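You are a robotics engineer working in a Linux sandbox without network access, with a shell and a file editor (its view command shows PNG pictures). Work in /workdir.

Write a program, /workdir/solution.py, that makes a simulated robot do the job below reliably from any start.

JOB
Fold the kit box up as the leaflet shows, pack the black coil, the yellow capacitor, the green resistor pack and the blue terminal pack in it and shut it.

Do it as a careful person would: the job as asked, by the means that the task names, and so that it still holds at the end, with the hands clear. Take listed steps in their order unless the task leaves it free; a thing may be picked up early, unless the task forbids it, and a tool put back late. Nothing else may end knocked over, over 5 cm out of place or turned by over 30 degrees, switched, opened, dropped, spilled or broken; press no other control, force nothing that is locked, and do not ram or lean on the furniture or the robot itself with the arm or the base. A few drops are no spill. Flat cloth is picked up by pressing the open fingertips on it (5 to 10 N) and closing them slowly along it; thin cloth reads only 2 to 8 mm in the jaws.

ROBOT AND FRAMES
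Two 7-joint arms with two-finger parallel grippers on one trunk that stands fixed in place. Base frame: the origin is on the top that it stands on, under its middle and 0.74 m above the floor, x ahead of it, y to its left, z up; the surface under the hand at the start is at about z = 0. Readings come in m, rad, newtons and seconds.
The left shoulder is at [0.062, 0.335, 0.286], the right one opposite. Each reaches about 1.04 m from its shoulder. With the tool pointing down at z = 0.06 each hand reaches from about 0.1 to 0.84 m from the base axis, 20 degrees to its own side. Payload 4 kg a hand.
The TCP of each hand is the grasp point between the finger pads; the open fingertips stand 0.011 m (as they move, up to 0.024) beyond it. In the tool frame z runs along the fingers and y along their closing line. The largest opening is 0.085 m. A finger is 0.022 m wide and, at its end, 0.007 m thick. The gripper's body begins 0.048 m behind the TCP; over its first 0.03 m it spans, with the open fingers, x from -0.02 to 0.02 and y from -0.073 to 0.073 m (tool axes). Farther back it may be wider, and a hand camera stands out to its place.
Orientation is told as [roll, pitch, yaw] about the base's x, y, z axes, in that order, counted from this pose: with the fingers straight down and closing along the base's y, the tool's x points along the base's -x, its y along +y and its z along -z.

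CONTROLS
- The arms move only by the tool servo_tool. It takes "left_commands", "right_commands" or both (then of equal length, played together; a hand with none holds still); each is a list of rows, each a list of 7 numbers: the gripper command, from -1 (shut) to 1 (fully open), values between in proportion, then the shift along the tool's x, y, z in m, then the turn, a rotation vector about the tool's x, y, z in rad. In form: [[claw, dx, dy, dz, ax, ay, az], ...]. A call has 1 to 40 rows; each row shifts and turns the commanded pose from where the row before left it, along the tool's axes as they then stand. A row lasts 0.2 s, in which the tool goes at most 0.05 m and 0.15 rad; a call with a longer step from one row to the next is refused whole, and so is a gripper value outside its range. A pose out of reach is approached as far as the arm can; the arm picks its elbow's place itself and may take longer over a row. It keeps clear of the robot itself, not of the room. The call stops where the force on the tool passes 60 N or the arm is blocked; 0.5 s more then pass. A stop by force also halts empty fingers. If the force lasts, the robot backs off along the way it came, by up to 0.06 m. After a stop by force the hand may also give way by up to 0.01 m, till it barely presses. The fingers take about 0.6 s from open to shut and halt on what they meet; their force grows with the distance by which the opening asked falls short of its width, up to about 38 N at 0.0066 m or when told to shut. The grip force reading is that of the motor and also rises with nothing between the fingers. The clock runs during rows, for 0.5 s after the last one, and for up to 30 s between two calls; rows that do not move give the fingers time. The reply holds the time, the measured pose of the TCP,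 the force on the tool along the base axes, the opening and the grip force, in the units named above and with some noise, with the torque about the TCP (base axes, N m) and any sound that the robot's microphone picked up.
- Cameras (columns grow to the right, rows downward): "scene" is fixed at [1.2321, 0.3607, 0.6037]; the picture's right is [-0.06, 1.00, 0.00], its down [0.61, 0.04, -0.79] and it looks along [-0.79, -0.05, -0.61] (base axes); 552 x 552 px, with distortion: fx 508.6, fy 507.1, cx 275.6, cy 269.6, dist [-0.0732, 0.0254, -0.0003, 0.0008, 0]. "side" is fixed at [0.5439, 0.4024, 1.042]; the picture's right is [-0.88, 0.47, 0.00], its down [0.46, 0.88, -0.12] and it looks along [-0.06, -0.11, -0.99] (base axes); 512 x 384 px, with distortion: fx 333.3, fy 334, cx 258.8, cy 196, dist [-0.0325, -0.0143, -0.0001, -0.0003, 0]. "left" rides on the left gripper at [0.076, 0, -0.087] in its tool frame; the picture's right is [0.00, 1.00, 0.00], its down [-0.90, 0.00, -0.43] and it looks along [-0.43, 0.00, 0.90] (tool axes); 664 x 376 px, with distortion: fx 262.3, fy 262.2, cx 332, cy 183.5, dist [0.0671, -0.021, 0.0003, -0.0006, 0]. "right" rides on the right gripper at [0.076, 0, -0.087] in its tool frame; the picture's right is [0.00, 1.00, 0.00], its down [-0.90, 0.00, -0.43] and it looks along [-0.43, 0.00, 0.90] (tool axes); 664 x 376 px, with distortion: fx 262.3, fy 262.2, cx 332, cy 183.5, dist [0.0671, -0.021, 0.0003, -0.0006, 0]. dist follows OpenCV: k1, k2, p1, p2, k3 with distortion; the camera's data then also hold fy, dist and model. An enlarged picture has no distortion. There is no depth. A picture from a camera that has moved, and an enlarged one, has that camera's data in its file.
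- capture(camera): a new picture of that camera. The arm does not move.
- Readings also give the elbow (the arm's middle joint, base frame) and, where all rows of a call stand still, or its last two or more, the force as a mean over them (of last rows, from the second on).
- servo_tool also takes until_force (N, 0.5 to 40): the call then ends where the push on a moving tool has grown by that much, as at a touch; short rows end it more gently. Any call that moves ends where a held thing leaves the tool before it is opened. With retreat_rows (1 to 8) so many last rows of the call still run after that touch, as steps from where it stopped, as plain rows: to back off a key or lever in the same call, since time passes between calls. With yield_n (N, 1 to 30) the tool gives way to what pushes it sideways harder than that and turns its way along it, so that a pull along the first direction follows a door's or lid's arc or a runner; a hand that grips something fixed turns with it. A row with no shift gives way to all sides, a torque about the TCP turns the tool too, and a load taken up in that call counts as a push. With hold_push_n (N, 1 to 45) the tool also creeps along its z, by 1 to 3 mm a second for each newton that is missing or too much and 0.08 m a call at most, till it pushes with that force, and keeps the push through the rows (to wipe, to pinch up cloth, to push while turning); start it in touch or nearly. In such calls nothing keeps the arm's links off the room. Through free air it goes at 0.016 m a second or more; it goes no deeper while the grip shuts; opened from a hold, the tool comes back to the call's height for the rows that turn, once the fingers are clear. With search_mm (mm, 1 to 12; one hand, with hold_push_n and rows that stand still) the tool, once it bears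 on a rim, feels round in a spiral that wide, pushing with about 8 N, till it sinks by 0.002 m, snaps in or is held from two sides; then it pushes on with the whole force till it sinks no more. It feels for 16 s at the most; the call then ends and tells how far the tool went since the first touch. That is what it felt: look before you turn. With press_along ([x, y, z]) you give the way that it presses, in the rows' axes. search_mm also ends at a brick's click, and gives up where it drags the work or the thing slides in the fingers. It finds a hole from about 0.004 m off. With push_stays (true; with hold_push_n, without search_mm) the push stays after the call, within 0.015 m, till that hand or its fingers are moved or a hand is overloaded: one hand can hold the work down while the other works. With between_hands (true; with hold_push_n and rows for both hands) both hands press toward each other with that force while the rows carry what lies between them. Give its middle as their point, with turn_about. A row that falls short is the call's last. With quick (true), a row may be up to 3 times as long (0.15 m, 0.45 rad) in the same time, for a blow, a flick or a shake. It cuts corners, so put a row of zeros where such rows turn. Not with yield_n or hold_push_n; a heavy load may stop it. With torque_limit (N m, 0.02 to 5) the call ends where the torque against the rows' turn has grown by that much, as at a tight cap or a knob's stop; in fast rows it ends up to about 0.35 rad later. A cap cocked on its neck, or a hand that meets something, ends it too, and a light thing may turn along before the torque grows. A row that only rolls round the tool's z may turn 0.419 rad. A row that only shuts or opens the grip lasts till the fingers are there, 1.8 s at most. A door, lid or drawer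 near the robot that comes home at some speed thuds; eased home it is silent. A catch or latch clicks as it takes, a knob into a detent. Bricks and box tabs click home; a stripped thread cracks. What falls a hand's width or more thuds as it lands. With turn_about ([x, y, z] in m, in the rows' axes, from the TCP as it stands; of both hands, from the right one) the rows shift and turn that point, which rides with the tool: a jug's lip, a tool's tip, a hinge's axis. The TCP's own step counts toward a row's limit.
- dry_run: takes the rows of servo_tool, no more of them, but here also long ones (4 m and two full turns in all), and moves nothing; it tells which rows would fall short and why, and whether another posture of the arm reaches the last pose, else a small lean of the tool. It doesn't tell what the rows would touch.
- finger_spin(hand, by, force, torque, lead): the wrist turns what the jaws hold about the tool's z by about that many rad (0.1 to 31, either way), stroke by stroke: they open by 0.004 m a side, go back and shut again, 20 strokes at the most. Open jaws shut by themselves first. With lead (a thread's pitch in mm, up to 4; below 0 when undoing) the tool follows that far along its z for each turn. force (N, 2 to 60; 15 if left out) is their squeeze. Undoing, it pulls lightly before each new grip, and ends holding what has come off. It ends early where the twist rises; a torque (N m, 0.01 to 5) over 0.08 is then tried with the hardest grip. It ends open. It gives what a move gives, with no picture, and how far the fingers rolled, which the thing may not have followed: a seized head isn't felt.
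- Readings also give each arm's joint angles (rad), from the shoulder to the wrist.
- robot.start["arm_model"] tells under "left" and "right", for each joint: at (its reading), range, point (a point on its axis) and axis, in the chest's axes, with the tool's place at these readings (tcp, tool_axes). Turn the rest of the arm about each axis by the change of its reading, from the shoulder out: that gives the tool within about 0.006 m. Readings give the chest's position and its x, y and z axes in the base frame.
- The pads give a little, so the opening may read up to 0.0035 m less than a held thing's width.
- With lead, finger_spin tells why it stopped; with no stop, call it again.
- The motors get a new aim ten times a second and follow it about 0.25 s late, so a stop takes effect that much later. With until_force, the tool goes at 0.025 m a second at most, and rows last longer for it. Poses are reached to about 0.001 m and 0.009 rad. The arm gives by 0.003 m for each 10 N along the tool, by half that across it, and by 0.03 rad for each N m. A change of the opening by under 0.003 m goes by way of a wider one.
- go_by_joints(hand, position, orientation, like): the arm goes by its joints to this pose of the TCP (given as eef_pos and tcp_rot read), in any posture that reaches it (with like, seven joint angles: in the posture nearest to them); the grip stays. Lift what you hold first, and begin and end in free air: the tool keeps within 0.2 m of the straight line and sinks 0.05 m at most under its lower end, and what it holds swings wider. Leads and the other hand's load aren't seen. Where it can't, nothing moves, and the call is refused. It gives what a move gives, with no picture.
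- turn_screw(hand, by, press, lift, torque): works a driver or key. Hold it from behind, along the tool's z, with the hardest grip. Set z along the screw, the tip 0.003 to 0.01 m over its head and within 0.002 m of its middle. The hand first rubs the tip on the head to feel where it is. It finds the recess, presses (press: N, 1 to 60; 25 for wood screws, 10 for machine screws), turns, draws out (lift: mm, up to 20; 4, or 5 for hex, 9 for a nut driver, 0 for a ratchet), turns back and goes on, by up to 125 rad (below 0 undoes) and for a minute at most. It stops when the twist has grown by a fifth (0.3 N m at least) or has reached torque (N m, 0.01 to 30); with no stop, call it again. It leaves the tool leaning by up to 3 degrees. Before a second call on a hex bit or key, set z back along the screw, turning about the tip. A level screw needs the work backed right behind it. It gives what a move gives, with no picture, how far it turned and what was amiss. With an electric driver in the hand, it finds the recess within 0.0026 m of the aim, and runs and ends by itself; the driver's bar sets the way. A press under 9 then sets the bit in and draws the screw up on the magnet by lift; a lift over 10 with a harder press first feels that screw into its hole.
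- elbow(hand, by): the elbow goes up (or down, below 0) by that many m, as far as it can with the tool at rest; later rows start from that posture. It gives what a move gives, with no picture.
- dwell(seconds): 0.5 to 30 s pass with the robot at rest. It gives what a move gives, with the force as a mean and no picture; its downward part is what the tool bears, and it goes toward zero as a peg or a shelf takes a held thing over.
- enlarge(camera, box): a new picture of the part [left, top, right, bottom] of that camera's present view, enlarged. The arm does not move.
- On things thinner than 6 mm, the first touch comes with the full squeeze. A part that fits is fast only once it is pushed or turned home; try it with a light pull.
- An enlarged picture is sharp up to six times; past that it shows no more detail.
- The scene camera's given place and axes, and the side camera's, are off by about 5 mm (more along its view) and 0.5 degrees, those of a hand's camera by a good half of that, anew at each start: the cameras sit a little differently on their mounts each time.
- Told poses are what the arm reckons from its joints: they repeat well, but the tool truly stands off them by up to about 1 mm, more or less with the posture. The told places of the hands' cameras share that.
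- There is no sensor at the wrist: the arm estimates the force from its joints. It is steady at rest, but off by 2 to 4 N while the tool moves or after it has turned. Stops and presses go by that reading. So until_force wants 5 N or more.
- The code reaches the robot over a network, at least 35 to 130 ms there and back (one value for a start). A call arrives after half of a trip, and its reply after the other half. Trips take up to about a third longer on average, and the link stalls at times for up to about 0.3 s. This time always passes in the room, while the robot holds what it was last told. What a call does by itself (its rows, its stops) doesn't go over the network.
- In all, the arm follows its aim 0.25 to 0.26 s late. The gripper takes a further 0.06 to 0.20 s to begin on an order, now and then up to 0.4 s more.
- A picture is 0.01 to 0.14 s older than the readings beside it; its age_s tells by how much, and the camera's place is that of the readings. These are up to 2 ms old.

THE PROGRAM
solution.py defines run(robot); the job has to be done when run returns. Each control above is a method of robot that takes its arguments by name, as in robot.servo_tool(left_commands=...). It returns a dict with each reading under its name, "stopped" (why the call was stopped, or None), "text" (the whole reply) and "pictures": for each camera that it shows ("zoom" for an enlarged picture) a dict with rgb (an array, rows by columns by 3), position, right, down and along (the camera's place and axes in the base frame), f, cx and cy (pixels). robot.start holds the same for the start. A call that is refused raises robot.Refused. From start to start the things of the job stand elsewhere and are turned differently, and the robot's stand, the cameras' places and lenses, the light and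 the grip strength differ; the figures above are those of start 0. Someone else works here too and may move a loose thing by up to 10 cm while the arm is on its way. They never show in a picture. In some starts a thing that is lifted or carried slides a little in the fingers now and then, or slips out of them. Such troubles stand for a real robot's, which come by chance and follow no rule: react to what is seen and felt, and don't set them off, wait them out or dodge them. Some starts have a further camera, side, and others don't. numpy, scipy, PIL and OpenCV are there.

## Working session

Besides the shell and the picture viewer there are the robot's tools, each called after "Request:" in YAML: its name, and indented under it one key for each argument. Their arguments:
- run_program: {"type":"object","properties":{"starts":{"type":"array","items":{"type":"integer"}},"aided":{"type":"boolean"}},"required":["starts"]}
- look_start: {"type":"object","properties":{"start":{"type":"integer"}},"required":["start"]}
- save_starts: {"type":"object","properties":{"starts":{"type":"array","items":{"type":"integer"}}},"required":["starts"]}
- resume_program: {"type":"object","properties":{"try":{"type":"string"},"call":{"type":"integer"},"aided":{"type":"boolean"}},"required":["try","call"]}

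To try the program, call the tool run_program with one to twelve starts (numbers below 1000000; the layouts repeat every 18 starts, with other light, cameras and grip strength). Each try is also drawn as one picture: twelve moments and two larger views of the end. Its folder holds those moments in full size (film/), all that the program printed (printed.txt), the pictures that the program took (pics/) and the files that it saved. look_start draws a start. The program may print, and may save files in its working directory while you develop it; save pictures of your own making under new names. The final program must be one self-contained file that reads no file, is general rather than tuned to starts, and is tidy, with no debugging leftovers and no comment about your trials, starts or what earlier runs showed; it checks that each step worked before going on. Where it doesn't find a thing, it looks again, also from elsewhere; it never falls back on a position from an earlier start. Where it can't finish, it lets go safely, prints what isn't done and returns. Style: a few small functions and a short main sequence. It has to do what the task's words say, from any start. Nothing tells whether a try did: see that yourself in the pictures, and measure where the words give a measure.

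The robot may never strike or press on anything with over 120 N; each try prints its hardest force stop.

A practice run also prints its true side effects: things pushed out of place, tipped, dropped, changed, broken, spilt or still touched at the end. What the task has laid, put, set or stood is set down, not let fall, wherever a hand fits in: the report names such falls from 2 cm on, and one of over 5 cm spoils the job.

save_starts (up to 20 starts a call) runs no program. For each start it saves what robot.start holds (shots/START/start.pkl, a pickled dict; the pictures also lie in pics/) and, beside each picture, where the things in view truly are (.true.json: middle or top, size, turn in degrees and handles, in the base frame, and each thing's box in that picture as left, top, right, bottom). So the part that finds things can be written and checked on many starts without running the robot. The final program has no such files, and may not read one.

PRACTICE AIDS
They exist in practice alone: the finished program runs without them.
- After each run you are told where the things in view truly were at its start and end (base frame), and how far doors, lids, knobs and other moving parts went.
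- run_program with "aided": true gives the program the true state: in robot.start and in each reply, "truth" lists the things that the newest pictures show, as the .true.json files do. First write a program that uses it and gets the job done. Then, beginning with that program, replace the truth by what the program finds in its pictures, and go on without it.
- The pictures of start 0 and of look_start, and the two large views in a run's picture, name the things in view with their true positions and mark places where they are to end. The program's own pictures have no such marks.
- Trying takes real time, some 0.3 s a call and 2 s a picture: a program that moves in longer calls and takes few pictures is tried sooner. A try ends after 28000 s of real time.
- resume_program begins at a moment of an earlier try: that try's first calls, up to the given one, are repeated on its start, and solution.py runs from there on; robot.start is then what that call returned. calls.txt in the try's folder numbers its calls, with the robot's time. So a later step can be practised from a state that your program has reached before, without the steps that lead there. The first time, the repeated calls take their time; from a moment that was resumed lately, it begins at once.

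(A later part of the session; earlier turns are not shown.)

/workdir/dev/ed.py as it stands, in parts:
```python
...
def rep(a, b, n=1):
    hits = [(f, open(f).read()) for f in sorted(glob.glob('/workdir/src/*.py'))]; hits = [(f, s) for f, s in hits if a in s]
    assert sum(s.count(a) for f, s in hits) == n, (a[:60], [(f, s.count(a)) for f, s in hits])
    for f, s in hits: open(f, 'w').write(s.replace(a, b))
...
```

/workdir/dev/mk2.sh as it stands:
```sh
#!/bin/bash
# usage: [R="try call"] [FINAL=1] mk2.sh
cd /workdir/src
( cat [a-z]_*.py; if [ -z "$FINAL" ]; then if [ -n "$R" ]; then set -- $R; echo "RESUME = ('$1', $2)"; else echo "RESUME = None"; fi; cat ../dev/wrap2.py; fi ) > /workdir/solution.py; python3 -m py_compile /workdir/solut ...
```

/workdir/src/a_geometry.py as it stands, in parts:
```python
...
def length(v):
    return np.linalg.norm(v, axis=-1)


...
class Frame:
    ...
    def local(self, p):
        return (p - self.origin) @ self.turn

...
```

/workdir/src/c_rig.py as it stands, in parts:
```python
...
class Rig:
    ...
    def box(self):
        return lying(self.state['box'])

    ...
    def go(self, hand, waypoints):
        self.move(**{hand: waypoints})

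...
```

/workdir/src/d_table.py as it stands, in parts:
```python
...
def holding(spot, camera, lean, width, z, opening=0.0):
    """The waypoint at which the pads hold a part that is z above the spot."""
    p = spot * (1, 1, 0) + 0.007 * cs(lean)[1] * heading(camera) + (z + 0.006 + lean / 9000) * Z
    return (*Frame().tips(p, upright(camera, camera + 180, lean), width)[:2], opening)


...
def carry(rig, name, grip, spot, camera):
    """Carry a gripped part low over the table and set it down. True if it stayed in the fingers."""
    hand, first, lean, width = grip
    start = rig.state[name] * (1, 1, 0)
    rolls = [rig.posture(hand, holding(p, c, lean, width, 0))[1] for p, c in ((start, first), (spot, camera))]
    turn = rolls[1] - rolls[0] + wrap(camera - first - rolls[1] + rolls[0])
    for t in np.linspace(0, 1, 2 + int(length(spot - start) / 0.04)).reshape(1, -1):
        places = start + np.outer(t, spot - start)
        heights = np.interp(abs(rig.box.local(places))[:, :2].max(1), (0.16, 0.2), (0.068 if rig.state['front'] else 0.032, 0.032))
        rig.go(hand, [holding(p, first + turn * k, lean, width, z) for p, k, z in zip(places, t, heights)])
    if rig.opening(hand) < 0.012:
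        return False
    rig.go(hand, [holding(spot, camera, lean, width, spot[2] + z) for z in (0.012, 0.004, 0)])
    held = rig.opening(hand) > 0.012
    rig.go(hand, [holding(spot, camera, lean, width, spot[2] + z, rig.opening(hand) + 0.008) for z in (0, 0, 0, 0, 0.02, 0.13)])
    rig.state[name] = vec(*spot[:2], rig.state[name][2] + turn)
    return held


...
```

```bash
cd /workdir; cat dev/wrap2.py; cat dev/mock.py; cat dev/ed.py; cat dev/vis.py
```

```text
# ---------------- development wrapper ----------------
import pickle as _pk, builtins as _b, traceback as _tb, zlib as _z, sys as _sys, time as _t
np.set_printoptions(precision=1, suppress=True, linewidth=200)
_log = open('log.txt', 'w')
_NM = {'left side': 'right_side', 'right side': 'left_side', 'front wall': 'front', 'wall top': 'top', 'inner wall': 'inner', 'back wall': 'back', 'lid': 'lid', 'lid flap': 'flap',
       'left lid wing': 'right_wing', 'right lid wing': 'left_wing', 'left front ear': 'right_front_ear', 'right front ear': 'left_front_ear', 'left back ear': 'right_back_ear', 'right back ear': 'left_back_ear'}
_ab = lambda n: ''.join(w[0] for w in n.split('_')) if '_' in n else n.split()[0][:5]
class _Dev:
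    def __init__(s, robot):
        s._r = robot; s.Refused = robot.Refused; s.rec = []; s.old = []; s.T = {}; s.shown = {}; s.fresh = set()
        if RESUME:
            s.start, old = _pk.loads(_z.decompress(open('/workdir/runs/%s/rec.bin' % RESUME[0], 'rb').read())); s.old = old[:RESUME[1]]
        else:
            s.start = robot.start
        s.truth(s.start)
    def truth(s, r):
        now = {t['name'].replace('kit box ', ''): t for t in r.get('truth', [])}; out = []; new = {}
        for n, t in now.items():
            if n in _NM: new[_NM[n]] = t['now']
            elif n in PARTS or n == 'leaflet': new[n] = vec(*t['centre'][:2], t['yaw'], t['centre'][2], t['tilt'])
            elif n == 'kit box':
                c = vec(*t['centre'][:2]); ref = {'left side': -90, 'right side': 90, 'front wall': 0, 'back wall': 180}
                zs = sum(complex(*(vec(*now[k]['pivot'][:2]) - c)) * np.exp(-1j * np.radians(a)) for k, a in ref.items() if k in now) + 0.1 * np.exp(1j * np.radians(t['yaw'] - 90))
                yaw = np.degrees(np.angle(zs)); c = c - heading(yaw)[:2] * (0.0928 * (1 - cs(t['tilt'])[0]) + 0.0015 * cs(t['tilt'])[1])
                new['box'] = vec(*c, yaw, t['centre'][2], t['tilt']); new['pitch'] = t['tilt']
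        s.T.update(new); s.fresh = set(new)
        for n, v in new.items():
            o = s.shown.get(n, v * 0)
            if np.size(v) == 1:
                if abs(v - o) > 2.5 and n != 'pitch': out.append('%s=%.0f' % (_ab(n), v)); s.shown[n] = v
            elif np.max(abs(v - o) / (0.003, 0.003, 1.5, 0.003, 2)) > 1:
                out.append('%s(%.0f,%.0f,%.0f y%.0f t%.0f)' % (_ab(n), v[0] * 1000, v[1] * 1000, v[3] * 1000, v[2], v[4])); s.shown[n] = v
        return ' '.join(out)
    def __getattr__(s, name):
        def call(**kw):
            n = len(s.rec)
            if n < len(s.old):
                nm, k, r = s.old[n]
                if nm != name or any(np.shape(k.get(a)) != np.shape(b) or (not isinstance(b, str) and not np.allclose(k[a], b, atol=3e-4)) for a, b in kw.items()): _b.print('REPLAY MISMATCH', n + 1, nm, name, file=_log)
                if n == len(s.old) - 1 and not isinstance(r, str):
                    q = s._r.start
                    for h in ('left', 'right'):
                        if h + '_eef_pos' in r and h + '_eef_pos' in q and np.linalg.norm(np.subtract(q[h + '_eef_pos'], r[h + '_eef_pos'])) > 0.004: _b.print('DIVERGED', h, q[h + '_eef_pos'], r[h + '_eef_pos'])
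                s.rec.append(s.old[n])
            else:
                try: r = getattr(s._r, name)(**kw)
                except s.Refused as e: r = str(e)
                s.rec.append((name, kw, r))
            f = _sys._getframe(1)
            while f.f_code.co_name in ('move', 'go', 'picture', 'views', 'unwind'): f = f.f_back
            if isinstance(r, str): _say(f.f_code.co_name, 'REFUSED', r[:200]); raise s.Refused(r)
            tr = s.truth(r); ex = [('HELD' if 'held thing' in r['stopped'] else 'STOP ' + r['stopped'][:90])] if r.get('stopped') else []
            ex += ['%s:%s' % (k[:24], str(r[k])[:110]) for k in r if 'heard' in k or 'reach' in k]
            if 'pictures' not in r or not r['pictures']:
                hs = ' '.join('%s%.0f F%s' % (h[0].upper(), r[h + '_opening'] * 1000, ','.join('%.0f' % x for x in r[h + '_contact_force'])) for h in ('left', 'right'))
                _say('%.0fs %s:%d' % (r['time'], f.f_code.co_name, f.f_lineno - f.f_code.co_firstlineno), hs, *ex, '|', tr)
            elif tr or ex: _say('   pic', *ex, '|', tr)
            return r
        return call
_dev = None
def _say(*a):
    if len(_dev.rec) >= len(_dev.old) or LOUD: _b.print('[%d]' % len(_dev.rec), *a, file=_log); _log.flush()
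_find, _fit, _shares = find, fit, []
def fit(*a, **k):
    r = _fit(*a, **k); _shares.append(round(float(r[1]), 2)); return r
def find(rig, thing, *a, **k):
    _shares.clear(); ok = _find(rig, thing, *a, **k); T, st = _dev.T, rig.state; e = ''
    if thing in T: e = 'err %.1f %.1f %.1f' % (*(st[thing][:2] - T[thing][:2]) * 1000, wrap(st[thing][2] - T[thing][2], {'box': 360, 'black coil': 0.01}.get(thing, 180)))
    else: e = 'at %.0f %.0f %.1f' % (*st[thing][:2] * 1000, st[thing][2])
    if thing == 'box': e += ' ' + ' '.join('%s %.0f%s' % (_ab(n), st[n], '/%.0f' % T[n] if n in T else '') for n in [*PANELS, 'pitch'] if abs(st[n] - T.get(n, 0)) > 2.5)
    _say('   see', _ab(thing), _shares, e, '' if ok else 'LOST'); return ok
_run = run
def run(robot):
    global _dev
    _dev = _Dev(robot)
    try: _run(_dev)
    except Exception: _b.print(_tb.format_exc(), file=_log); _b.print('CRASH', _tb.format_exc()[-600:])
    finally:
        _log.flush(); open('rec.bin', 'wb').write(_z.compress(_pk.dumps((_dev.start, _dev.rec)), 1))
LOUD = False
"""Offline dry run: perfect arms, flat-shaded pictures; the world follows the program's own expectations."""
import sys, glob, pickle, json, time
exec(compile(''.join(open(f).read() for f in sorted(glob.glob('/workdir/src/[a-z]_*.py'))), '/workdir/solution.py', 'exec'))
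np.set_printoptions(precision=3, suppress=True, linewidth=200)
class Mock:
    class Refused(Exception): pass
    def __init__(s, n):
        s.start = pickle.load(open(f'/workdir/shots/{n}/start.pkl', 'rb')); T = {}; s.n = n; s.t = 0; s.calls = s.pics = 0; s.rig = None; s.warn = {}; s.trace = []
        for f in glob.glob(f'/workdir/shots/{n}/pics/*.true.json'):
            for t in json.load(open(f))['things']: T[t['name']] = t
        s.T = T; s.true = {**dict.fromkeys([*PANELS, 'pitch'], 0.0), 'box': vec(*T['kit box']['centre'][:2], wrap(T['kit box']['yaw'] - 90)), **{p: vec(*T[p]['centre'][:2], T[p]['yaw']) for p in PARTS}}
        s.p = {h: vec(*s.start[h + '_eef_pos']) for h in OTHER}; s.R = {h: Rotation.from_euler('xyz', s.start[h + '_tcp_rot']).as_matrix() @ FINGERS_DOWN for h in OTHER}
        s.op = dict.fromkeys(OTHER, 0.085); s.q = {h: vec(*s.start[h + '_joint angles']) for h in OTHER}; s.pts = {h: s.fk(h, s.q[h])[2] for h in OTHER}
    def fk(s, h, q):
        m = s.start['arm_model'][h]; R = np.eye(3); t = vec(*s.start['chest position']); pts = []; axs = []
        for a, p, d in zip(np.array(m['axis']), np.array(m['point']), q - np.array(m['at'])):
            pts.append(R @ p + t); axs.append(R @ a); J = cv2.Rodrigues(a / length(a) * d)[0]; t = t + R @ (p - J @ p); R = R @ J
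        return R @ m['tcp'] + t, R @ np.array(m['tool_axes']).T, np.array(pts), np.array(axs)
    def ik(s, h, n=6):
        q = s.q[h]
        for i in range(n):
            P, Q, pts, axs = s.fk(h, q); e = np.r_[s.p[h] - P, cv2.Rodrigues(s.R[h] @ Q.T)[0].ravel()]
            if abs(e).max() < 5e-4: break
            J = np.r_[np.cross(axs, P - pts).T, axs.T]; J[:, 2] = 0
            d = J.T @ np.linalg.solve(J @ J.T + 1e-4 * np.eye(6), e); q += d * min(1, 0.3 / max(abs(d).max(), 1e-9))
        s.pts[h] = pts; return length(e[:3])
    def who(s):
        f = sys._getframe(2)
        while f.f_code.co_name in ('move', 'go'): f = f.f_back
        return '%s:%d' % (f.f_code.co_name, f.f_lineno - f.f_code.co_firstlineno)
    def body(s, h):
        F = Frame(s.p[h], s.R[h]); o = s.op[h] / 2; el, wr, sh = s.pts[h][3], F.point(-0.31 * Z), s.pts[h][1]
        B = [(F.point(vec(0, k * (o + 0.004), z)), r) for k in (1, -1) for z, r in ((0.012, 0.01), (-0.01, 0.012), (-0.03, 0.019))] + [(F.point(vec(0, k * 0.045, -0.06)), 0.022) for k in (1, -1)]
        B += [(F.point(vec(0.08, y, -0.095)), 0.022) for y in (-0.025, 0, 0.025)] + [(F.point(-z * Z), 0.04 if z < 0.13 else 0.046) for z in np.arange(0.09, 0.32, 0.03)]
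        B += [(p, 0.046) for a, b in ((wr, el), (el, sh), (sh, sh * (1, 1, 0))) for p in np.linspace(a, b, 9)]
        return np.array([p for p, r in B]), np.array([r for p, r in B])
    def note(s, key, v, who): s.warn[who, key] = max(s.warn.get((who, key), -1e9), round(float(v)))
    def reply(s):
        r = {'stopped': None, 'text': '', 'time': s.t, 'heard': 'click, click'}
        for h in OTHER: r.update({h + '_eef_pos': s.p[h], h + '_tcp_rot': Rotation.from_matrix(s.R[h] @ FINGERS_DOWN).as_euler('xyz'), h + '_opening': max(s.op[h], s.floor), h + '_joint angles': s.q[h].copy(), h + '_elbow': s.pts[h][3], h + '_contact_force': (0, 0, 20)})
        return r
    floor = 0
    def servo_tool(s, **kw):
        who = s.who(); s.calls += 1; s.t += 0.6; s.floor = 0.04 if who[:4] in ('take', 'carr') else 0.0095 if who[:4] in ('lock', 'tip_') else 0.003
        for i in range(len(kw['left_commands'])):
            s.t += 0.2
            for h in OTHER:
                r = vec(*kw[h + '_commands'][i]); assert abs(r[0]) <= 1 and length(r[1:4]) <= 0.05 and length(r[4:]) <= 0.15
                s.op[h] = (r[0] + 1) * 0.0425; s.p[h] = s.p[h] + s.R[h] @ r[1:4]; s.R[h] = s.R[h] @ cv2.Rodrigues(r[4:])[0]; e = s.ik(h)
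                if e > 0.003: s.note(h + ' short', e * 1000, who)
                for j, lim in enumerate((175, 126, 175, 145, 175, 117, 175)):
                    if abs(np.degrees(s.q[h][j])) > lim - 4: s.note('%s j%d' % (h, j + 1), abs(np.degrees(s.q[h][j])), who)
            (a, ra), (b, rb) = s.body('left'), s.body('right'); gap = (length(a[:, None] - b) - ra[:, None] - rb)
            if gap.min() < 0.012: s.note('hands overlap', -gap.min() * 1000, who)
            for h, c, r in (('left', a, ra), ('right', b, rb)):
                g = (length(c[:, :2]) - r - np.where(c[:, 2] < 0.15, 0.06, 0.025)).min()
                if g < 0.015: s.note(h + ' pole overlap', -g * 1000, who)
                if 'leaflet' in s.T:
                    L = lying((*s.T['leaflet']['centre'][:2], s.T['leaflet']['yaw'] + 180)).local(c) - vec(0, 0.096, 0); d = vec(0, -0.193, 0.265)
                    g = (length(L - np.clip(L @ d / (d @ d), 0, 1)[:, None] * d - np.clip(L[:, :1], -0.21, 0.21) * X) - r).min()
                    if g < 0.015: s.note(h + ' leaflet overlap', -g * 1000, who)
        return s.reply()
    def go_by_joints(s, hand, position, orientation, like):
        s.p[hand] = vec(*position); s.R[hand] = Rotation.from_euler('xyz', orientation).as_matrix() @ FINGERS_DOWN; s.q[hand] = vec(*like); s.ik(hand, 60); s.t += 5; return s.reply()
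    def render(s, pic):
        s.pics += 1; s.t += 0.3; h, w = pic['rgb'].shape[:2]; pic = {k: v for k, v in pic.items() if k != 'dist'}; st = s.rig.state if s.rig else s.true
        im = np.zeros((h, w, 3), np.uint8); im[:] = (104, 96, 84); x, y = np.meshgrid(np.arange(w) + 0.5, np.arange(h) + 0.5)
        d = pic['along'] + ((x - pic['cx']) / pic['f'])[..., None] * pic['right'] + ((y - pic['cy']) / pic.get('fy', pic['f']))[..., None] * pic['down']; G = pic['position'] - d * (pic['position'][2] / np.minimum(d[..., 2:], -1e-6))
        lo, hi = ((-0.4, -1, -1), (0.385, 0.56, 1)) if s.n % 18 == 14 else ((-0.05, -0.45, -1), (1.5, 0.395, 1)); im[((G > lo) & (G < hi)).all(-1)] = 140
        P = {**pic, 'size': (h, w), 'cx': pic['cx'] - 0.5, 'cy': pic['cy'] - 0.5}
        if 'leaflet' in s.T: im[(abs(lying((*s.T['leaflet']['centre'][:2], s.T['leaflet']['yaw'])).local(G)) < (0.21, 0.096, 1)).all(-1)] = (220, 210, 195)
        for th, c in zip(['box', *PARTS], ((210, 180, 135), (120, 70, 45), (230, 205, 60), (70, 150, 90), (50, 90, 160))): im[silhouette(P, drawn(P, th, st)) > 0] = c
        return {**pic, 'rgb': im}
    def capture(s, camera):
        pic = dict(s.start['pictures'][camera])
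        if camera in OTHER: R = s.R[camera]; pic.update(position=s.p[camera] + R @ (0.076, 0, -0.087), right=R[:, 1], down=R @ (-0.902, 0, -0.431), along=R @ (-0.431, 0, 0.902))
        return {'pictures': {camera: s.render(pic)}}
    def enlarge(s, camera, box):
        p = s.start['pictures'][camera]; k = 552 / max(box[2] - box[0], box[3] - box[1])
        return {'pictures': {'zoom': s.render({**p, 'f': p['f'] * k, 'fy': p['fy'] * k, 'cx': (p['cx'] - box[0]) * k, 'cy': (p['cy'] - box[1]) * k})}}
_survey, _slide, _carry = survey, slide, carry
def survey(rig):
    t = _survey(rig); rig.robot.rig = rig; print('  goal', t.work_place(), end=' '); return t
def slide(rig, poses): _slide(rig, poses); print('slid', rig.state['box'], end=' ')
def carry(rig, name, grip, spot, *a): print(name[:5], grip[0][0], '%.0f/%d' % (wrap(grip[1]), grip[2]), spot[:2], end=' '); return _carry(rig, name, grip, spot, *a)
if __name__ == '__main__':
    for n in map(int, sys.argv[1:]):
        m = Mock(n); t0 = time.time(); print(n, end=''); run(m); print('\n    %.0f s, %d calls, %d pics, cpu %.0f;' % (m.t, m.calls, m.pics, time.time() - t0), ', '.join('%s %s %d' % (*k, v) for k, v in m.warn.items()))
import glob
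def rep(a, b, n=1):
    hits = [(f, open(f).read()) for f in sorted(glob.glob('/workdir/src/*.py'))]; hits = [(f, s) for f, s in hits if a in s]
    assert sum(s.count(a) for f, s in hits) == n, (a[:60], [(f, s.count(a)) for f, s in hits])
    for f, s in hits: open(f, 'w').write(s.replace(a, b))
def fn(name, text):
    """replace a top-level function (or class) by name"""
    import re
    for f in glob.glob('/workdir/src/*.py'):
        s = open(f).read(); m = re.search(r'^(def|class) %s\b.*?(?=\n\n\n|\Z)' % name, s, re.S | re.M)
        if m: open(f, 'w').write((s[:m.start()] + text.strip('\n') + s[m.end():]).replace('\n' * 6, '\n' * 3)); return
    raise KeyError(name)
import numpy as np, json, cv2
from PIL import Image
def load(path):
    d = json.load(open(path + '.json'))
    for k in ('position','right','down','along'): d[k] = np.array(d[k])
    d['rgb'] = np.array(Image.open(path + '.png').convert('RGB')); return d
def project(pic, P):
    d = np.asarray(P) - pic['position']; z = d @ pic['along']; x = d @ pic['right'] / z; y = d @ pic['down'] / z
    k1, k2, p1, p2, k3 = pic.get('dist', [0] * 5); r = x * x + y * y; g = 1 + r * (k1 + r * (k2 + r * k3))
    xd = x * g + 2 * p1 * x * y + p2 * (r + 2 * x * x); yd = y * g + p1 * (r + 2 * y * y) + 2 * p2 * x * y
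    return np.stack([pic['cx'] + pic['f'] * xd, pic['cy'] + pic.get('fy', pic['f']) * yd], -1)
def rect(pic, c, B, ur, vr, res, z=0.003):
    u, v = np.meshgrid(np.arange(*ur, res), np.arange(vr[1], vr[0], -res))
    P = c + np.stack([u, v, 0 * u + z], -1) @ B.T
    m = project(pic, P).astype(np.float32)
    return cv2.remap(pic['rgb'], m[..., 0], m[..., 1], cv2.INTER_CUBIC)
def sheet(files, out, cols=3, w=None):
    ims = [Image.open(f).convert('RGB') for f in files]
    w = w or max(i.width for i in ims); ims = [i.resize((w, i.height * w // i.width), Image.LANCZOS) for i in ims]
    rows = [ims[i:i + cols] for i in range(0, len(ims), cols)]
    im = Image.new('RGB', (w * cols, sum(max(i.height for i in r) for r in rows))); y = 0
    for r in rows:
        for k, i in enumerate(r): im.paste(i, (k * w, y))
        y += max(i.height for i in r)
    im.save(out)
if __name__ == '__main__':
    import sys
    sheet(sys.argv[3:], '/workdir/tmp/a.png', int(sys.argv[1]), int(sys.argv[2]))
```

```bash
cd /workdir/src; PYTHONPATH=../dev python3 - <<'E'
from ed import *
rep("""    for t in np.linspace(0, 1, 2 + int(length(spot - start) / 0.04)).reshape(1, -1):
        places = start + np.outer(t, spot - start)
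        heights = np.interp(abs(rig.box.local(places))[:, :2].max(1), (0.16, 0.2), (0.068 if rig.state['front'] else 0.032, 0.032))
        rig.go(hand, [holding(p, first + turn * k, lean, width, z) for p, k, z in zip(places, t, heights)])
""","""    shares = np.linspace(0, 1, 2 + int(length(spot - start) / 0.04))
    places = start + np.outer(shares, spot - start)
    heights = np.interp(abs(rig.box.local(places))[:, :2].max(1), (0.16, 0.2), (0.068 if rig.state['front'] else 0.032, 0.032))
    rig.go(hand, [holding(p, first + turn * k, lean, width, z) for p, k, z in zip(places, shares, heights)])
""")
E
cd ..; python3 dev/mock.py 17 0; dev/mk2.sh
```

```text
17  goal [ 0.47  0.19 -4.  ] black l -16/25 [0.855 0.315] slid [ 0.47  0.19 -4.  ] black l -2/15 [0.457 0.228] yello l 22/15 [0.445 0.162] green l -75/15 [0.512 0.15 ] blue  l -61/35 [0.69  0.075] blue  l -23/0 [0.524 0.217] 
    385 s, 115 calls, 94 pics, cpu 18; hook:3 right leaflet overlap -6, hook:8 right leaflet overlap -10, tip_tray:5 right leaflet overlap -7, crease_back:7 right leaflet overlap -7, crease_back:9 right leaflet overlap -7, crease_back:10 right leaflet overlap -7, crease_wings_and_flap:9 right leaflet overlap -7, crease_wings_and_flap:11 right leaflet overlap -7, crease_wings_and_flap:12 right leaflet overlap -7, crease_wings_and_flap:14 right leaflet overlap -7, crease_wings_and_flap:15 right leaflet overlap -7, crease_wings_and_flap:15 left j6 120, set_tray_down:2 left j6 122, carry:12 left short 11, carry:12 left j5 180, carry:12 left j7 229, carry:14 left j5 186, carry:14 left j7 229, rise:3 left short 125, rise:3 left j6 131, rise:3 left j5 224, rise:3 left j7 229, hover:4 left j5 180, hover:4 left j7 634, take:5 left j5 180, take:5 left j7 258, take:15 left j5 180, take:15 left j7 179, carry:9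 left j5 180, carry:9 left j7 229, tuck_wings:9 left j5 210, tuck_wings:9 left j7 463, tuck_wings:10 left j5 210, tuck_wings:10 left j7 463, tuck_wings:11 left j5 213, tuck_wings:11 left j7 469, tuck_wings:12 left j5 213, tuck_wings:12 left j7 469, tuck_wings:14 left j5 221, tuck_wings:14 left j7 482, tuck_wings:15 left j5 220, tuck_wings:15 left j7 481, tuck_flap:10 left j5 220, tuck_flap:10 left j7 481, tuck_flap:11 left j5 219, tuck_flap:11 left j7 636, tuck_flap:12 left j5 181, tuck_flap:12 left j7 636, tuck_flap:13 left j5 182, tuck_flap:13 left j7 636, tuck_flap:14 left j5 182, tuck_flap:14 left j7 636, tuck_flap:14 hands overlap -8, tuck_flap:15 left j5 181, tuck_flap:15 left j7 637, tuck_flap:16 left j5 181, tuck_flap:16 left j7 636, tuck_flap:16 hands overlap -4
0  goal [ 0.46  0.19 -8.  ] yello l 16/0 [ 0.615 -0.03 ] blue  l 56/0 [0.75 0.33] slid [ 0.46  0.19 -8.  ] black l -16/0 [0.449 0.232] yello l -33/0 [0.442 0.164] green l -21/15 [0.509 0.157] blue  l -1/0 [0.516 0.225] 
    371 s, 114 calls, 95 pics, cpu 19; crease_wings_and_flap:15 left j6 117, set_tray_down:2 left j6 119, hover:4 right j7 219
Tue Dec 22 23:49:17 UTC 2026
```

Request:
run_program:
  starts: [0,10,13,17]
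  aided: true

```text
start 0: the program ran to its end; ended at 406 s after 232 calls; force stops 0; side effects: none; picture: runs/035_start0/film.png
truly, at the start (base frame, m): kit box middle [0.441, 0.256, 0.002], turned 79.0 degrees; black coil middle [0.754, 0.173, 0.011], turned 13.0 degrees; kit box inside top [0.439, 0.256, 0.003], turned 79.0 degrees; yellow capacitor middle [0.563, 0.056, 0.011], turned 18.0 degrees; green resistor pack middle [0.832, 0.217, 0.009], turned -118.0 degrees; blue terminal pack middle [0.732, 0.311, 0.011], turned -125.0 degrees; kit box right side middle [0.461, 0.366, 0.002], turned to -0.0 degrees (shut 90.0, open 0.0); kit box right front ear middle [0.577, 0.344, 0.002], turned to -0.0 degrees (shut 90.0, open 0.0); leaflet middle [0.285, -0.081, 0.133], turned 171.0 degrees; kit box right back ear middle [0.346, 0.387, 0.002], turned to 0.0 degrees (shut 90.0, open 0.0); kit box front wall middle [0.556, 0.234, 0.002], turned to -0.0 degrees (shut 90.0, open 0.0); kit box wall top middle [0.584, 0.229, 0.002], turned to -0.0 degrees (shut 90.0, open 0.0); kit box back wall middle [0.325, 0.277, 0.002], turned to -0.0 degrees (shut 90.0, open 0.0); kit box inner wall middle [0.612, 0.224, 0.002], turned to 0.0 degrees (shut 90.0, open 0.0); kit box right lid wing middle [0.231, 0.399, 0.002], turned to 0.0 degrees (shut 90.0, open 0.0); kit box left side middle [0.42, 0.146, 0.002], turned to 0.0 degrees (shut 90.0, open 0.0)
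truly, at the end (base frame, m): kit box middle [0.473, 0.199, 0.002], turned 85.0 degrees; black coil middle [0.445, 0.234, 0.014], turned -23.0 degrees; kit box inside top [0.471, 0.2, 0.003], turned 85.0 degrees; yellow capacitor middle [0.437, 0.168, 0.014], turned 40.0 degrees; green resistor pack middle [0.507, 0.162, 0.012], turned -140.0 degrees; blue terminal pack middle [0.511, 0.231, 0.014], turned -139.0 degrees; kit box left lid wing middle [0.466, 0.117, 0.038], turned to 87.7 degrees (shut 90.0, open 0.0); kit box right lid wing middle [0.479, 0.282, 0.038], turned to 87.7 degrees (shut 90.0, open 0.0); kit box left side middle [0.466, 0.113, 0.027], turned to 89.1 degrees (shut 90.0, open 0.0); kit box right side middle [0.48, 0.286, 0.027], turned to 89.1 degrees (shut 90.0, open 0.0); kit box lid middle [0.468, 0.2, 0.057], turned to 86.8 degrees (shut 90.0, open 0.0); kit box left front ear middle [0.556, 0.135, 0.028], turned to 89.6 degrees (shut 90.0, open 0.0); kit box right front ear middle [0.566, 0.25, 0.028], turned to 89.6 degrees (shut 90.0, open 0.0); kit box left back ear middle [0.38, 0.149, 0.027], turned to 89.6 degrees (shut 90.0, open 0.0); kit box wall top middle [0.561, 0.192, 0.053], turned to 80.6 degrees (shut 90.0, open 0.0); kit box right back ear middle [0.39, 0.265, 0.027], turned to 89.6 degrees (shut 90.0, open 0.0)
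truly, parts that move: kit box right side turns from 90 (shut) to 0 (open) degrees: -0 at the start, -0 to 89.4 on the way, 89.1 at the end; kit box right front ear turns from 90 (shut) to 0 (open) degrees: -0 at the start, -10 to 115.3 on the way, 89.6 at the end; kit box right back ear turns from 90 (shut) to 0 (open) degrees: 0 at the start, -10 to 90.1 on the way, 89.6 at the end; kit box front wall turns from 90 (shut) to 0 (open) degrees: -0 at the start, -0 to 91.2 on the way, 89.5 at the end; kit box wall top turns from 90 (shut) to 0 (open) degrees: -0 at the start, -0 to 82.6 on the way, 80.6 at the end; kit box back wall turns from 90 (shut) to 0 (open) degrees: -0 at the start, -6.1 to 90.5 on the way, 90.1 at the end; kit box inner wall turns from 90 (shut) to 0 (open) degrees: 0 at the start, 0 to 109.6 on the way, 98.5 at the end; kit box right lid wing turns from 90 (shut) to 0 (open) degrees: 0 at the start, -0.3 to 105.2 on the way, 87.7 at the end

start 10: the program ran to its end; ended at 201 s after 127 calls; force stops 0; side effects: none; picture: runs/035_start10/film.png
truly, at the start (base frame, m): kit box middle [0.361, 0.112, 0.002], turned -72.0 degrees; black coil middle [0.572, 0.338, 0.011], turned 161.0 degrees; kit box inside top [0.362, 0.112, 0.003], turned -72.0 degrees; yellow capacitor middle [0.795, 0.232, 0.011], turned -164.0 degrees; green resistor pack middle [0.812, 0.023, 0.009], turned 164.0 degrees; blue terminal pack middle [0.712, 0.323, 0.011], turned 0.0 degrees; leaflet middle [0.419, -0.223, 0.133], turned 173.0 degrees; kit box right side middle [0.395, 0.005, 0.002], turned to 0.0 degrees (shut 90.0, open 0.0); kit box right front ear middle [0.284, -0.031, 0.002], turned to -0.0 degrees (shut 90.0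, open 0.0); kit box left side middle [0.326, 0.218, 0.002], turned to 0.0 degrees (shut 90.0, open 0.0); kit box left back ear middle [0.437, 0.254, 0.002], turned to 0.0 degrees (shut 90.0, open 0.0); kit box right back ear middle [0.506, 0.042, 0.002], turned to 0.0 degrees (shut 90.0, open 0.0); kit box front wall middle [0.249, 0.075, 0.002], turned to -0.0 degrees (shut 90.0, open 0.0); kit box back wall middle [0.472, 0.148, 0.002], turned to -0.0 degrees (shut 90.0, open 0.0); kit box wall top middle [0.222, 0.066, 0.002], turned to -0.0 degrees (shut 90.0, open 0.0); kit box left front ear middle [0.214, 0.182, 0.002], turned to -0.0 degrees (shut 90.0, open 0.0)
truly, at the end (base frame, m): kit box middle [0.367, 0.11, 0.002], turned -29.0 degrees; black coil middle [0.795, 0.134, 0.011], turned 145.0 degrees; kit box inside top [0.368, 0.111, 0.003], turned -29.0 degrees; yellow capacitor middle [0.795, 0.232, 0.011], turned -164.0 degrees; green resistor pack middle [0.812, 0.023, 0.009], turned 164.0 degrees; blue terminal pack middle [0.72, -0.031, 0.011], turned -118.0 degrees; kit box right side middle [0.466, 0.056, 0.002], turned to 0.0 degrees (shut 90.0, open 0.0); kit box back wall middle [0.423, 0.213, 0.002], turned to 0.0 degrees (shut 90.0, open 0.0); kit box right back ear middle [0.521, 0.159, 0.002], turned to 0.3 degrees (shut 90.0, open 0.0); kit box left back ear middle [0.325, 0.266, 0.002], turned to 0.3 degrees (shut 90.0, open 0.0); kit box left side middle [0.269, 0.164, 0.002], turned to 0.2 degrees (shut 90.0, open 0.0); kit box right front ear middle [0.409, -0.047, 0.002], turned to 0.2 degrees (shut 90.0, open 0.0); kit box lid middle [0.477, 0.311, 0.002], turned to -0.0 degrees (shut 90.0, open 0.0); kit box left lid wing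 middle [0.389, 0.363, 0.002], turned to 0.1 degrees (shut 90.0, open 0.0); kit box right lid wing middle [0.568, 0.265, 0.002], turned to 0.0 degrees (shut 90.0, open 0.0); kit box front wall middle [0.311, 0.007, 0.002], turned to 0.1 degrees (shut 90.0, open 0.0)
truly, parts that move: kit box right side turns from 90 (shut) to 0 (open) degrees: 0 at the start, 0 to 0 on the way, 0 at the end; kit box right front ear turns from 90 (shut) to 0 (open) degrees: -0 at the start, -0 to 0.2 on the way, 0.2 at the end; kit box left side turns from 90 (shut) to 0 (open) degrees: 0 at the start, 0 to 0.2 on the way, 0.2 at the end; kit box left back ear turns from 90 (shut) to 0 (open) degrees: 0 at the start, 0 to 0.3 on the way, 0.3 at the end; kit box right back ear turns from 90 (shut) to 0 (open) degrees: 0 at the start, 0 to 0.3 on the way, 0.3 at the end; kit box front wall turns from 90 (shut) to 0 (open) degrees: -0 at the start, -0 to 0.1 on the way, 0.1 at the end; kit box back wall turns from 90 (shut) to 0 (open) degrees: -0 at the start, -0 to 0.1 on the way, 0 at the end; kit box wall top turns from 90 (shut) to 0 (open) degrees: -0 at the start, -0 to -0 on the way, -0 at the end
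CRASH Traceback (most recent call last):
  File "solution.py", line 1057, in run
    try: _run(_dev)
         ~~~~^^^^^^
  File "solution.py", line 964, in run
    make_room(rig, table)
    ~~~~~~~~~^^^^^^^^^^^^
  File "solution.py", line 614, in make_room
    raise Unfinished('the blank could not be brought to where there is room to fold it')
<run_path>.Unfinished: the blank could not be brought to where there is room to fold it

start 13: the program ran to its end; ended at 382 s after 199 calls; force stops 0; side effects: none; picture: runs/035_start13/film.png
truly, at the start (base frame, m): kit box middle [0.428, 0.177, 0.002], turned 86.0 degrees; black coil middle [0.666, 0.323, 0.011], turned -84.0 degrees; kit box inside top [0.426, 0.177, 0.003], turned 86.0 degrees; yellow capacitor middle [0.771, 0.206, 0.011], turned -178.0 degrees; green resistor pack middle [0.731, 0.107, 0.009], turned -41.0 degrees; blue terminal pack middle [0.886, 0.166, 0.011], turned 166.0 degrees; leaflet middle [0.405, -0.159, 0.133], turned 173.0 degrees; kit box right side middle [0.437, 0.289, 0.002], turned to 0.0 degrees (shut 90.0, open 0.0); kit box left side middle [0.419, 0.065, 0.002], turned to 0.0 degrees (shut 90.0, open 0.0); kit box right back ear middle [0.32, 0.298, 0.002], turned to 0.0 degrees (shut 90.0, open 0.0); kit box left back ear middle [0.303, 0.074, 0.002], turned to 0.0 degrees (shut 90.0, open 0.0); kit box right front ear middle [0.554, 0.28, 0.002], turned to -0.0 degrees (shut 90.0, open 0.0); kit box left front ear middle [0.536, 0.056, 0.002], turned to -0.0 degrees (shut 90.0, open 0.0); kit box back wall middle [0.311, 0.186, 0.002], turned to -0.0 degrees (shut 90.0, open 0.0); kit box left lid wing middle [0.188, 0.093, 0.002], turned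 to 0.0 degrees (shut 90.0, open 0.0); kit box right lid wing middle [0.204, 0.297, 0.002], turned to 0.0 degrees (shut 90.0, open 0.0)
truly, at the end (base frame, m): kit box middle [0.432, 0.182, 0.002], turned 87.0 degrees; black coil middle [0.402, 0.215, 0.014], turned -130.0 degrees; kit box inside top [0.43, 0.182, 0.003], turned 87.0 degrees; yellow capacitor middle [0.397, 0.154, 0.014], turned -138.0 degrees; green resistor pack middle [0.467, 0.146, 0.012], turned -48.0 degrees; blue terminal pack middle [0.47, 0.218, 0.014], turned -138.0 degrees; kit box left lid wing middle [0.427, 0.099, 0.037], turned to 87.7 degrees (shut 90.0, open 0.0); kit box right lid wing middle [0.435, 0.265, 0.037], turned to 87.7 degrees (shut 90.0, open 0.0); kit box left side middle [0.427, 0.095, 0.027], turned to 89.1 degrees (shut 90.0, open 0.0); kit box right side middle [0.436, 0.269, 0.027], turned to 89.1 degrees (shut 90.0, open 0.0); kit box lid middle [0.427, 0.182, 0.057], turned to 86.9 degrees (shut 90.0, open 0.0); kit box left front ear middle [0.517, 0.12, 0.028], turned to 89.6 degrees (shut 90.0, open 0.0); kit box right front ear middle [0.523, 0.235, 0.028], turned to 89.6 degrees (shut 90.0, open 0.0); kit box left back ear middle [0.34, 0.128, 0.027], turned to 89.7 degrees (shut 90.0, open 0.0); kit box wall top middle [0.52, 0.178, 0.053], turned to 83.4 degrees (shut 90.0, open 0.0); kit box right back ear middle [0.346, 0.245, 0.027], turned to 90.0 degrees (shut 90.0, open 0.0)
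truly, parts that move: kit box right side turns from 90 (shut) to 0 (open) degrees: 0 at the start, 0 to 90 on the way, 89.1 at the end; kit box left side turns from 90 (shut) to 0 (open) degrees: 0 at the start, 0 to 90.5 on the way, 89.1 at the end; kit box right back ear turns from 90 (shut) to 0 (open) degrees: 0 at the start, -11.8 to 90.5 on the way, 90 at the end; kit box left back ear turns from 90 (shut) to 0 (open) degrees: 0 at the start, -11.4 to 90 on the way, 89.7 at the end; kit box right front ear turns from 90 (shut) to 0 (open) degrees: -0 at the start, -11.8 to 112.9 on the way, 89.6 at the end; kit box left front ear turns from 90 (shut) to 0 (open) degrees: -0 at the start, -11.4 to 110.3 on the way, 89.6 at the end; kit box back wall turns from 90 (shut) to 0 (open) degrees: -0 at the start, -5.9 to 90.5 on the way, 90.2 at the end; kit box left lid wing turns from 90 (shut) to 0 (open) degrees: 0 at the start, 0 to 100.1 on the way, 87.7 at the end

start 17: the program ran to its end; ended at 146 s after 112 calls; force stops 0; side effects: none; picture: runs/035_start17/film.png
truly, at the start (base frame, m): kit box middle [0.5, 0.187, 0.002], turned 58.0 degrees; black coil middle [0.738, 0.192, 0.011], turned -125.0 degrees; kit box inside top [0.499, 0.188, 0.003], turned 58.0 degrees; yellow capacitor middle [0.818, 0.229, 0.011], turned -68.0 degrees; green resistor pack middle [0.761, 0.088, 0.009], turned -79.0 degrees; blue terminal pack middle [0.835, 0.062, 0.011], turned 114.0 degrees; leaflet middle [0.34, -0.135, 0.133], turned -164.0 degrees; kit box right back ear middle [0.459, 0.343, 0.002], turned to 0.0 degrees (shut 90.0, open 0.0); kit box right side middle [0.559, 0.282, 0.002], turned to 0.0 degrees (shut 90.0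, open 0.0); kit box back wall middle [0.4, 0.248, 0.002], turned to -0.0 degrees (shut 90.0, open 0.0); kit box right lid wing middle [0.355, 0.395, 0.002], turned to 0.0 degrees (shut 90.0, open 0.0); kit box lid middle [0.305, 0.306, 0.002], turned to 0.0 degrees (shut 90.0, open 0.0); kit box right front ear middle [0.659, 0.221, 0.002], turned to -0.0 degrees (shut 90.0, open 0.0); kit box left back ear middle [0.342, 0.152, 0.002], turned to 0.0 degrees (shut 90.0, open 0.0); kit box front wall middle [0.6, 0.125, 0.002], turned to -0.0 degrees (shut 90.0, open 0.0); kit box left side middle [0.442, 0.091, 0.002], turned to 0.0 degrees (shut 90.0, open 0.0)
truly, at the end (base frame, m): kit box middle [0.474, 0.19, 0.002], turned 75.0 degrees; black coil middle [0.722, -0.018, 0.011], turned -139.0 degrees; kit box inside top [0.472, 0.19, 0.003], turned 75.0 degrees; yellow capacitor middle [0.818, 0.229, 0.011], turned -68.0 degrees; green resistor pack middle [0.761, 0.088, 0.009], turned -79.0 degrees; blue terminal pack middle [0.835, 0.062, 0.011], turned 114.0 degrees; kit box left side middle [0.444, 0.082, 0.002], turned to 0.1 degrees (shut 90.0, open 0.0); kit box right side middle [0.503, 0.298, 0.002], turned to 0.1 degrees (shut 90.0, open 0.0); kit box right back ear middle [0.391, 0.329, 0.002], turned to 0.2 degrees (shut 90.0, open 0.0); kit box left front ear middle [0.557, 0.051, 0.002], turned to 0.0 degrees (shut 90.0, open 0.0); kit box back wall middle [0.361, 0.221, 0.002], turned to 0.0 degrees (shut 90.0, open 0.0); kit box front wall middle [0.587, 0.159, 0.002], turned to 0.0 degrees (shut 90.0, open 0.0); kit box wall top middle [0.615, 0.151, 0.002], turned to -0.0 degrees (shut 90.0, open 0.0); kit box left back ear middle [0.331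, 0.113, 0.002], turned to 0.1 degrees (shut 90.0, open 0.0); kit box right front ear middle [0.617, 0.267, 0.002], turned to 0.0 degrees (shut 90.0, open 0.0); kit box inner wall middle [0.642, 0.144, 0.002], turned to -0.0 degrees (shut 90.0, open 0.0)
truly, parts that move: kit box right back ear turns from 90 (shut) to 0 (open) degrees: 0 at the start, 0 to 0.2 on the way, 0.2 at the end; kit box right side turns from 90 (shut) to 0 (open) degrees: 0 at the start, 0 to 0.1 on the way, 0.1 at the end; kit box back wall turns from 90 (shut) to 0 (open) degrees: -0 at the start, -0 to -0 on the way, 0 at the end; kit box right lid wing turns from 90 (shut) to 0 (open) degrees: 0 at the start, 0 to 0 on the way, 0 at the end; kit box lid turns from 90 (shut) to 0 (open) degrees: 0 at the start, 0 to 0 on the way, 0 at the end; kit box right front ear turns from 90 (shut) to 0 (open) degrees: -0 at the start, -0 to -0 on the way, 0 at the end; kit box left back ear turns from 90 (shut) to 0 (open) degrees: 0 at the start, 0 to 0.1 on the way, 0.1 at the end; kit box front wall turns from 90 (shut) to 0 (open) degrees: -0 at the start, -0 to -0 on the way, 0 at the end
CRASH Traceback (most recent call last):
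  File "solution.py", line 1057, in run
    try: _run(_dev)
         ~~~~^^^^^^
  File "solution.py", line 964, in run
    make_room(rig, table)
    ~~~~~~~~~^^^^^^^^^^^^
  File "solution.py", line 614, in make_room
    raise Unfinished('the blank could not be brought to where there is room to fold it')
<run_path>.Unfinished: the blank could not be brought to where there is room to fold it
```

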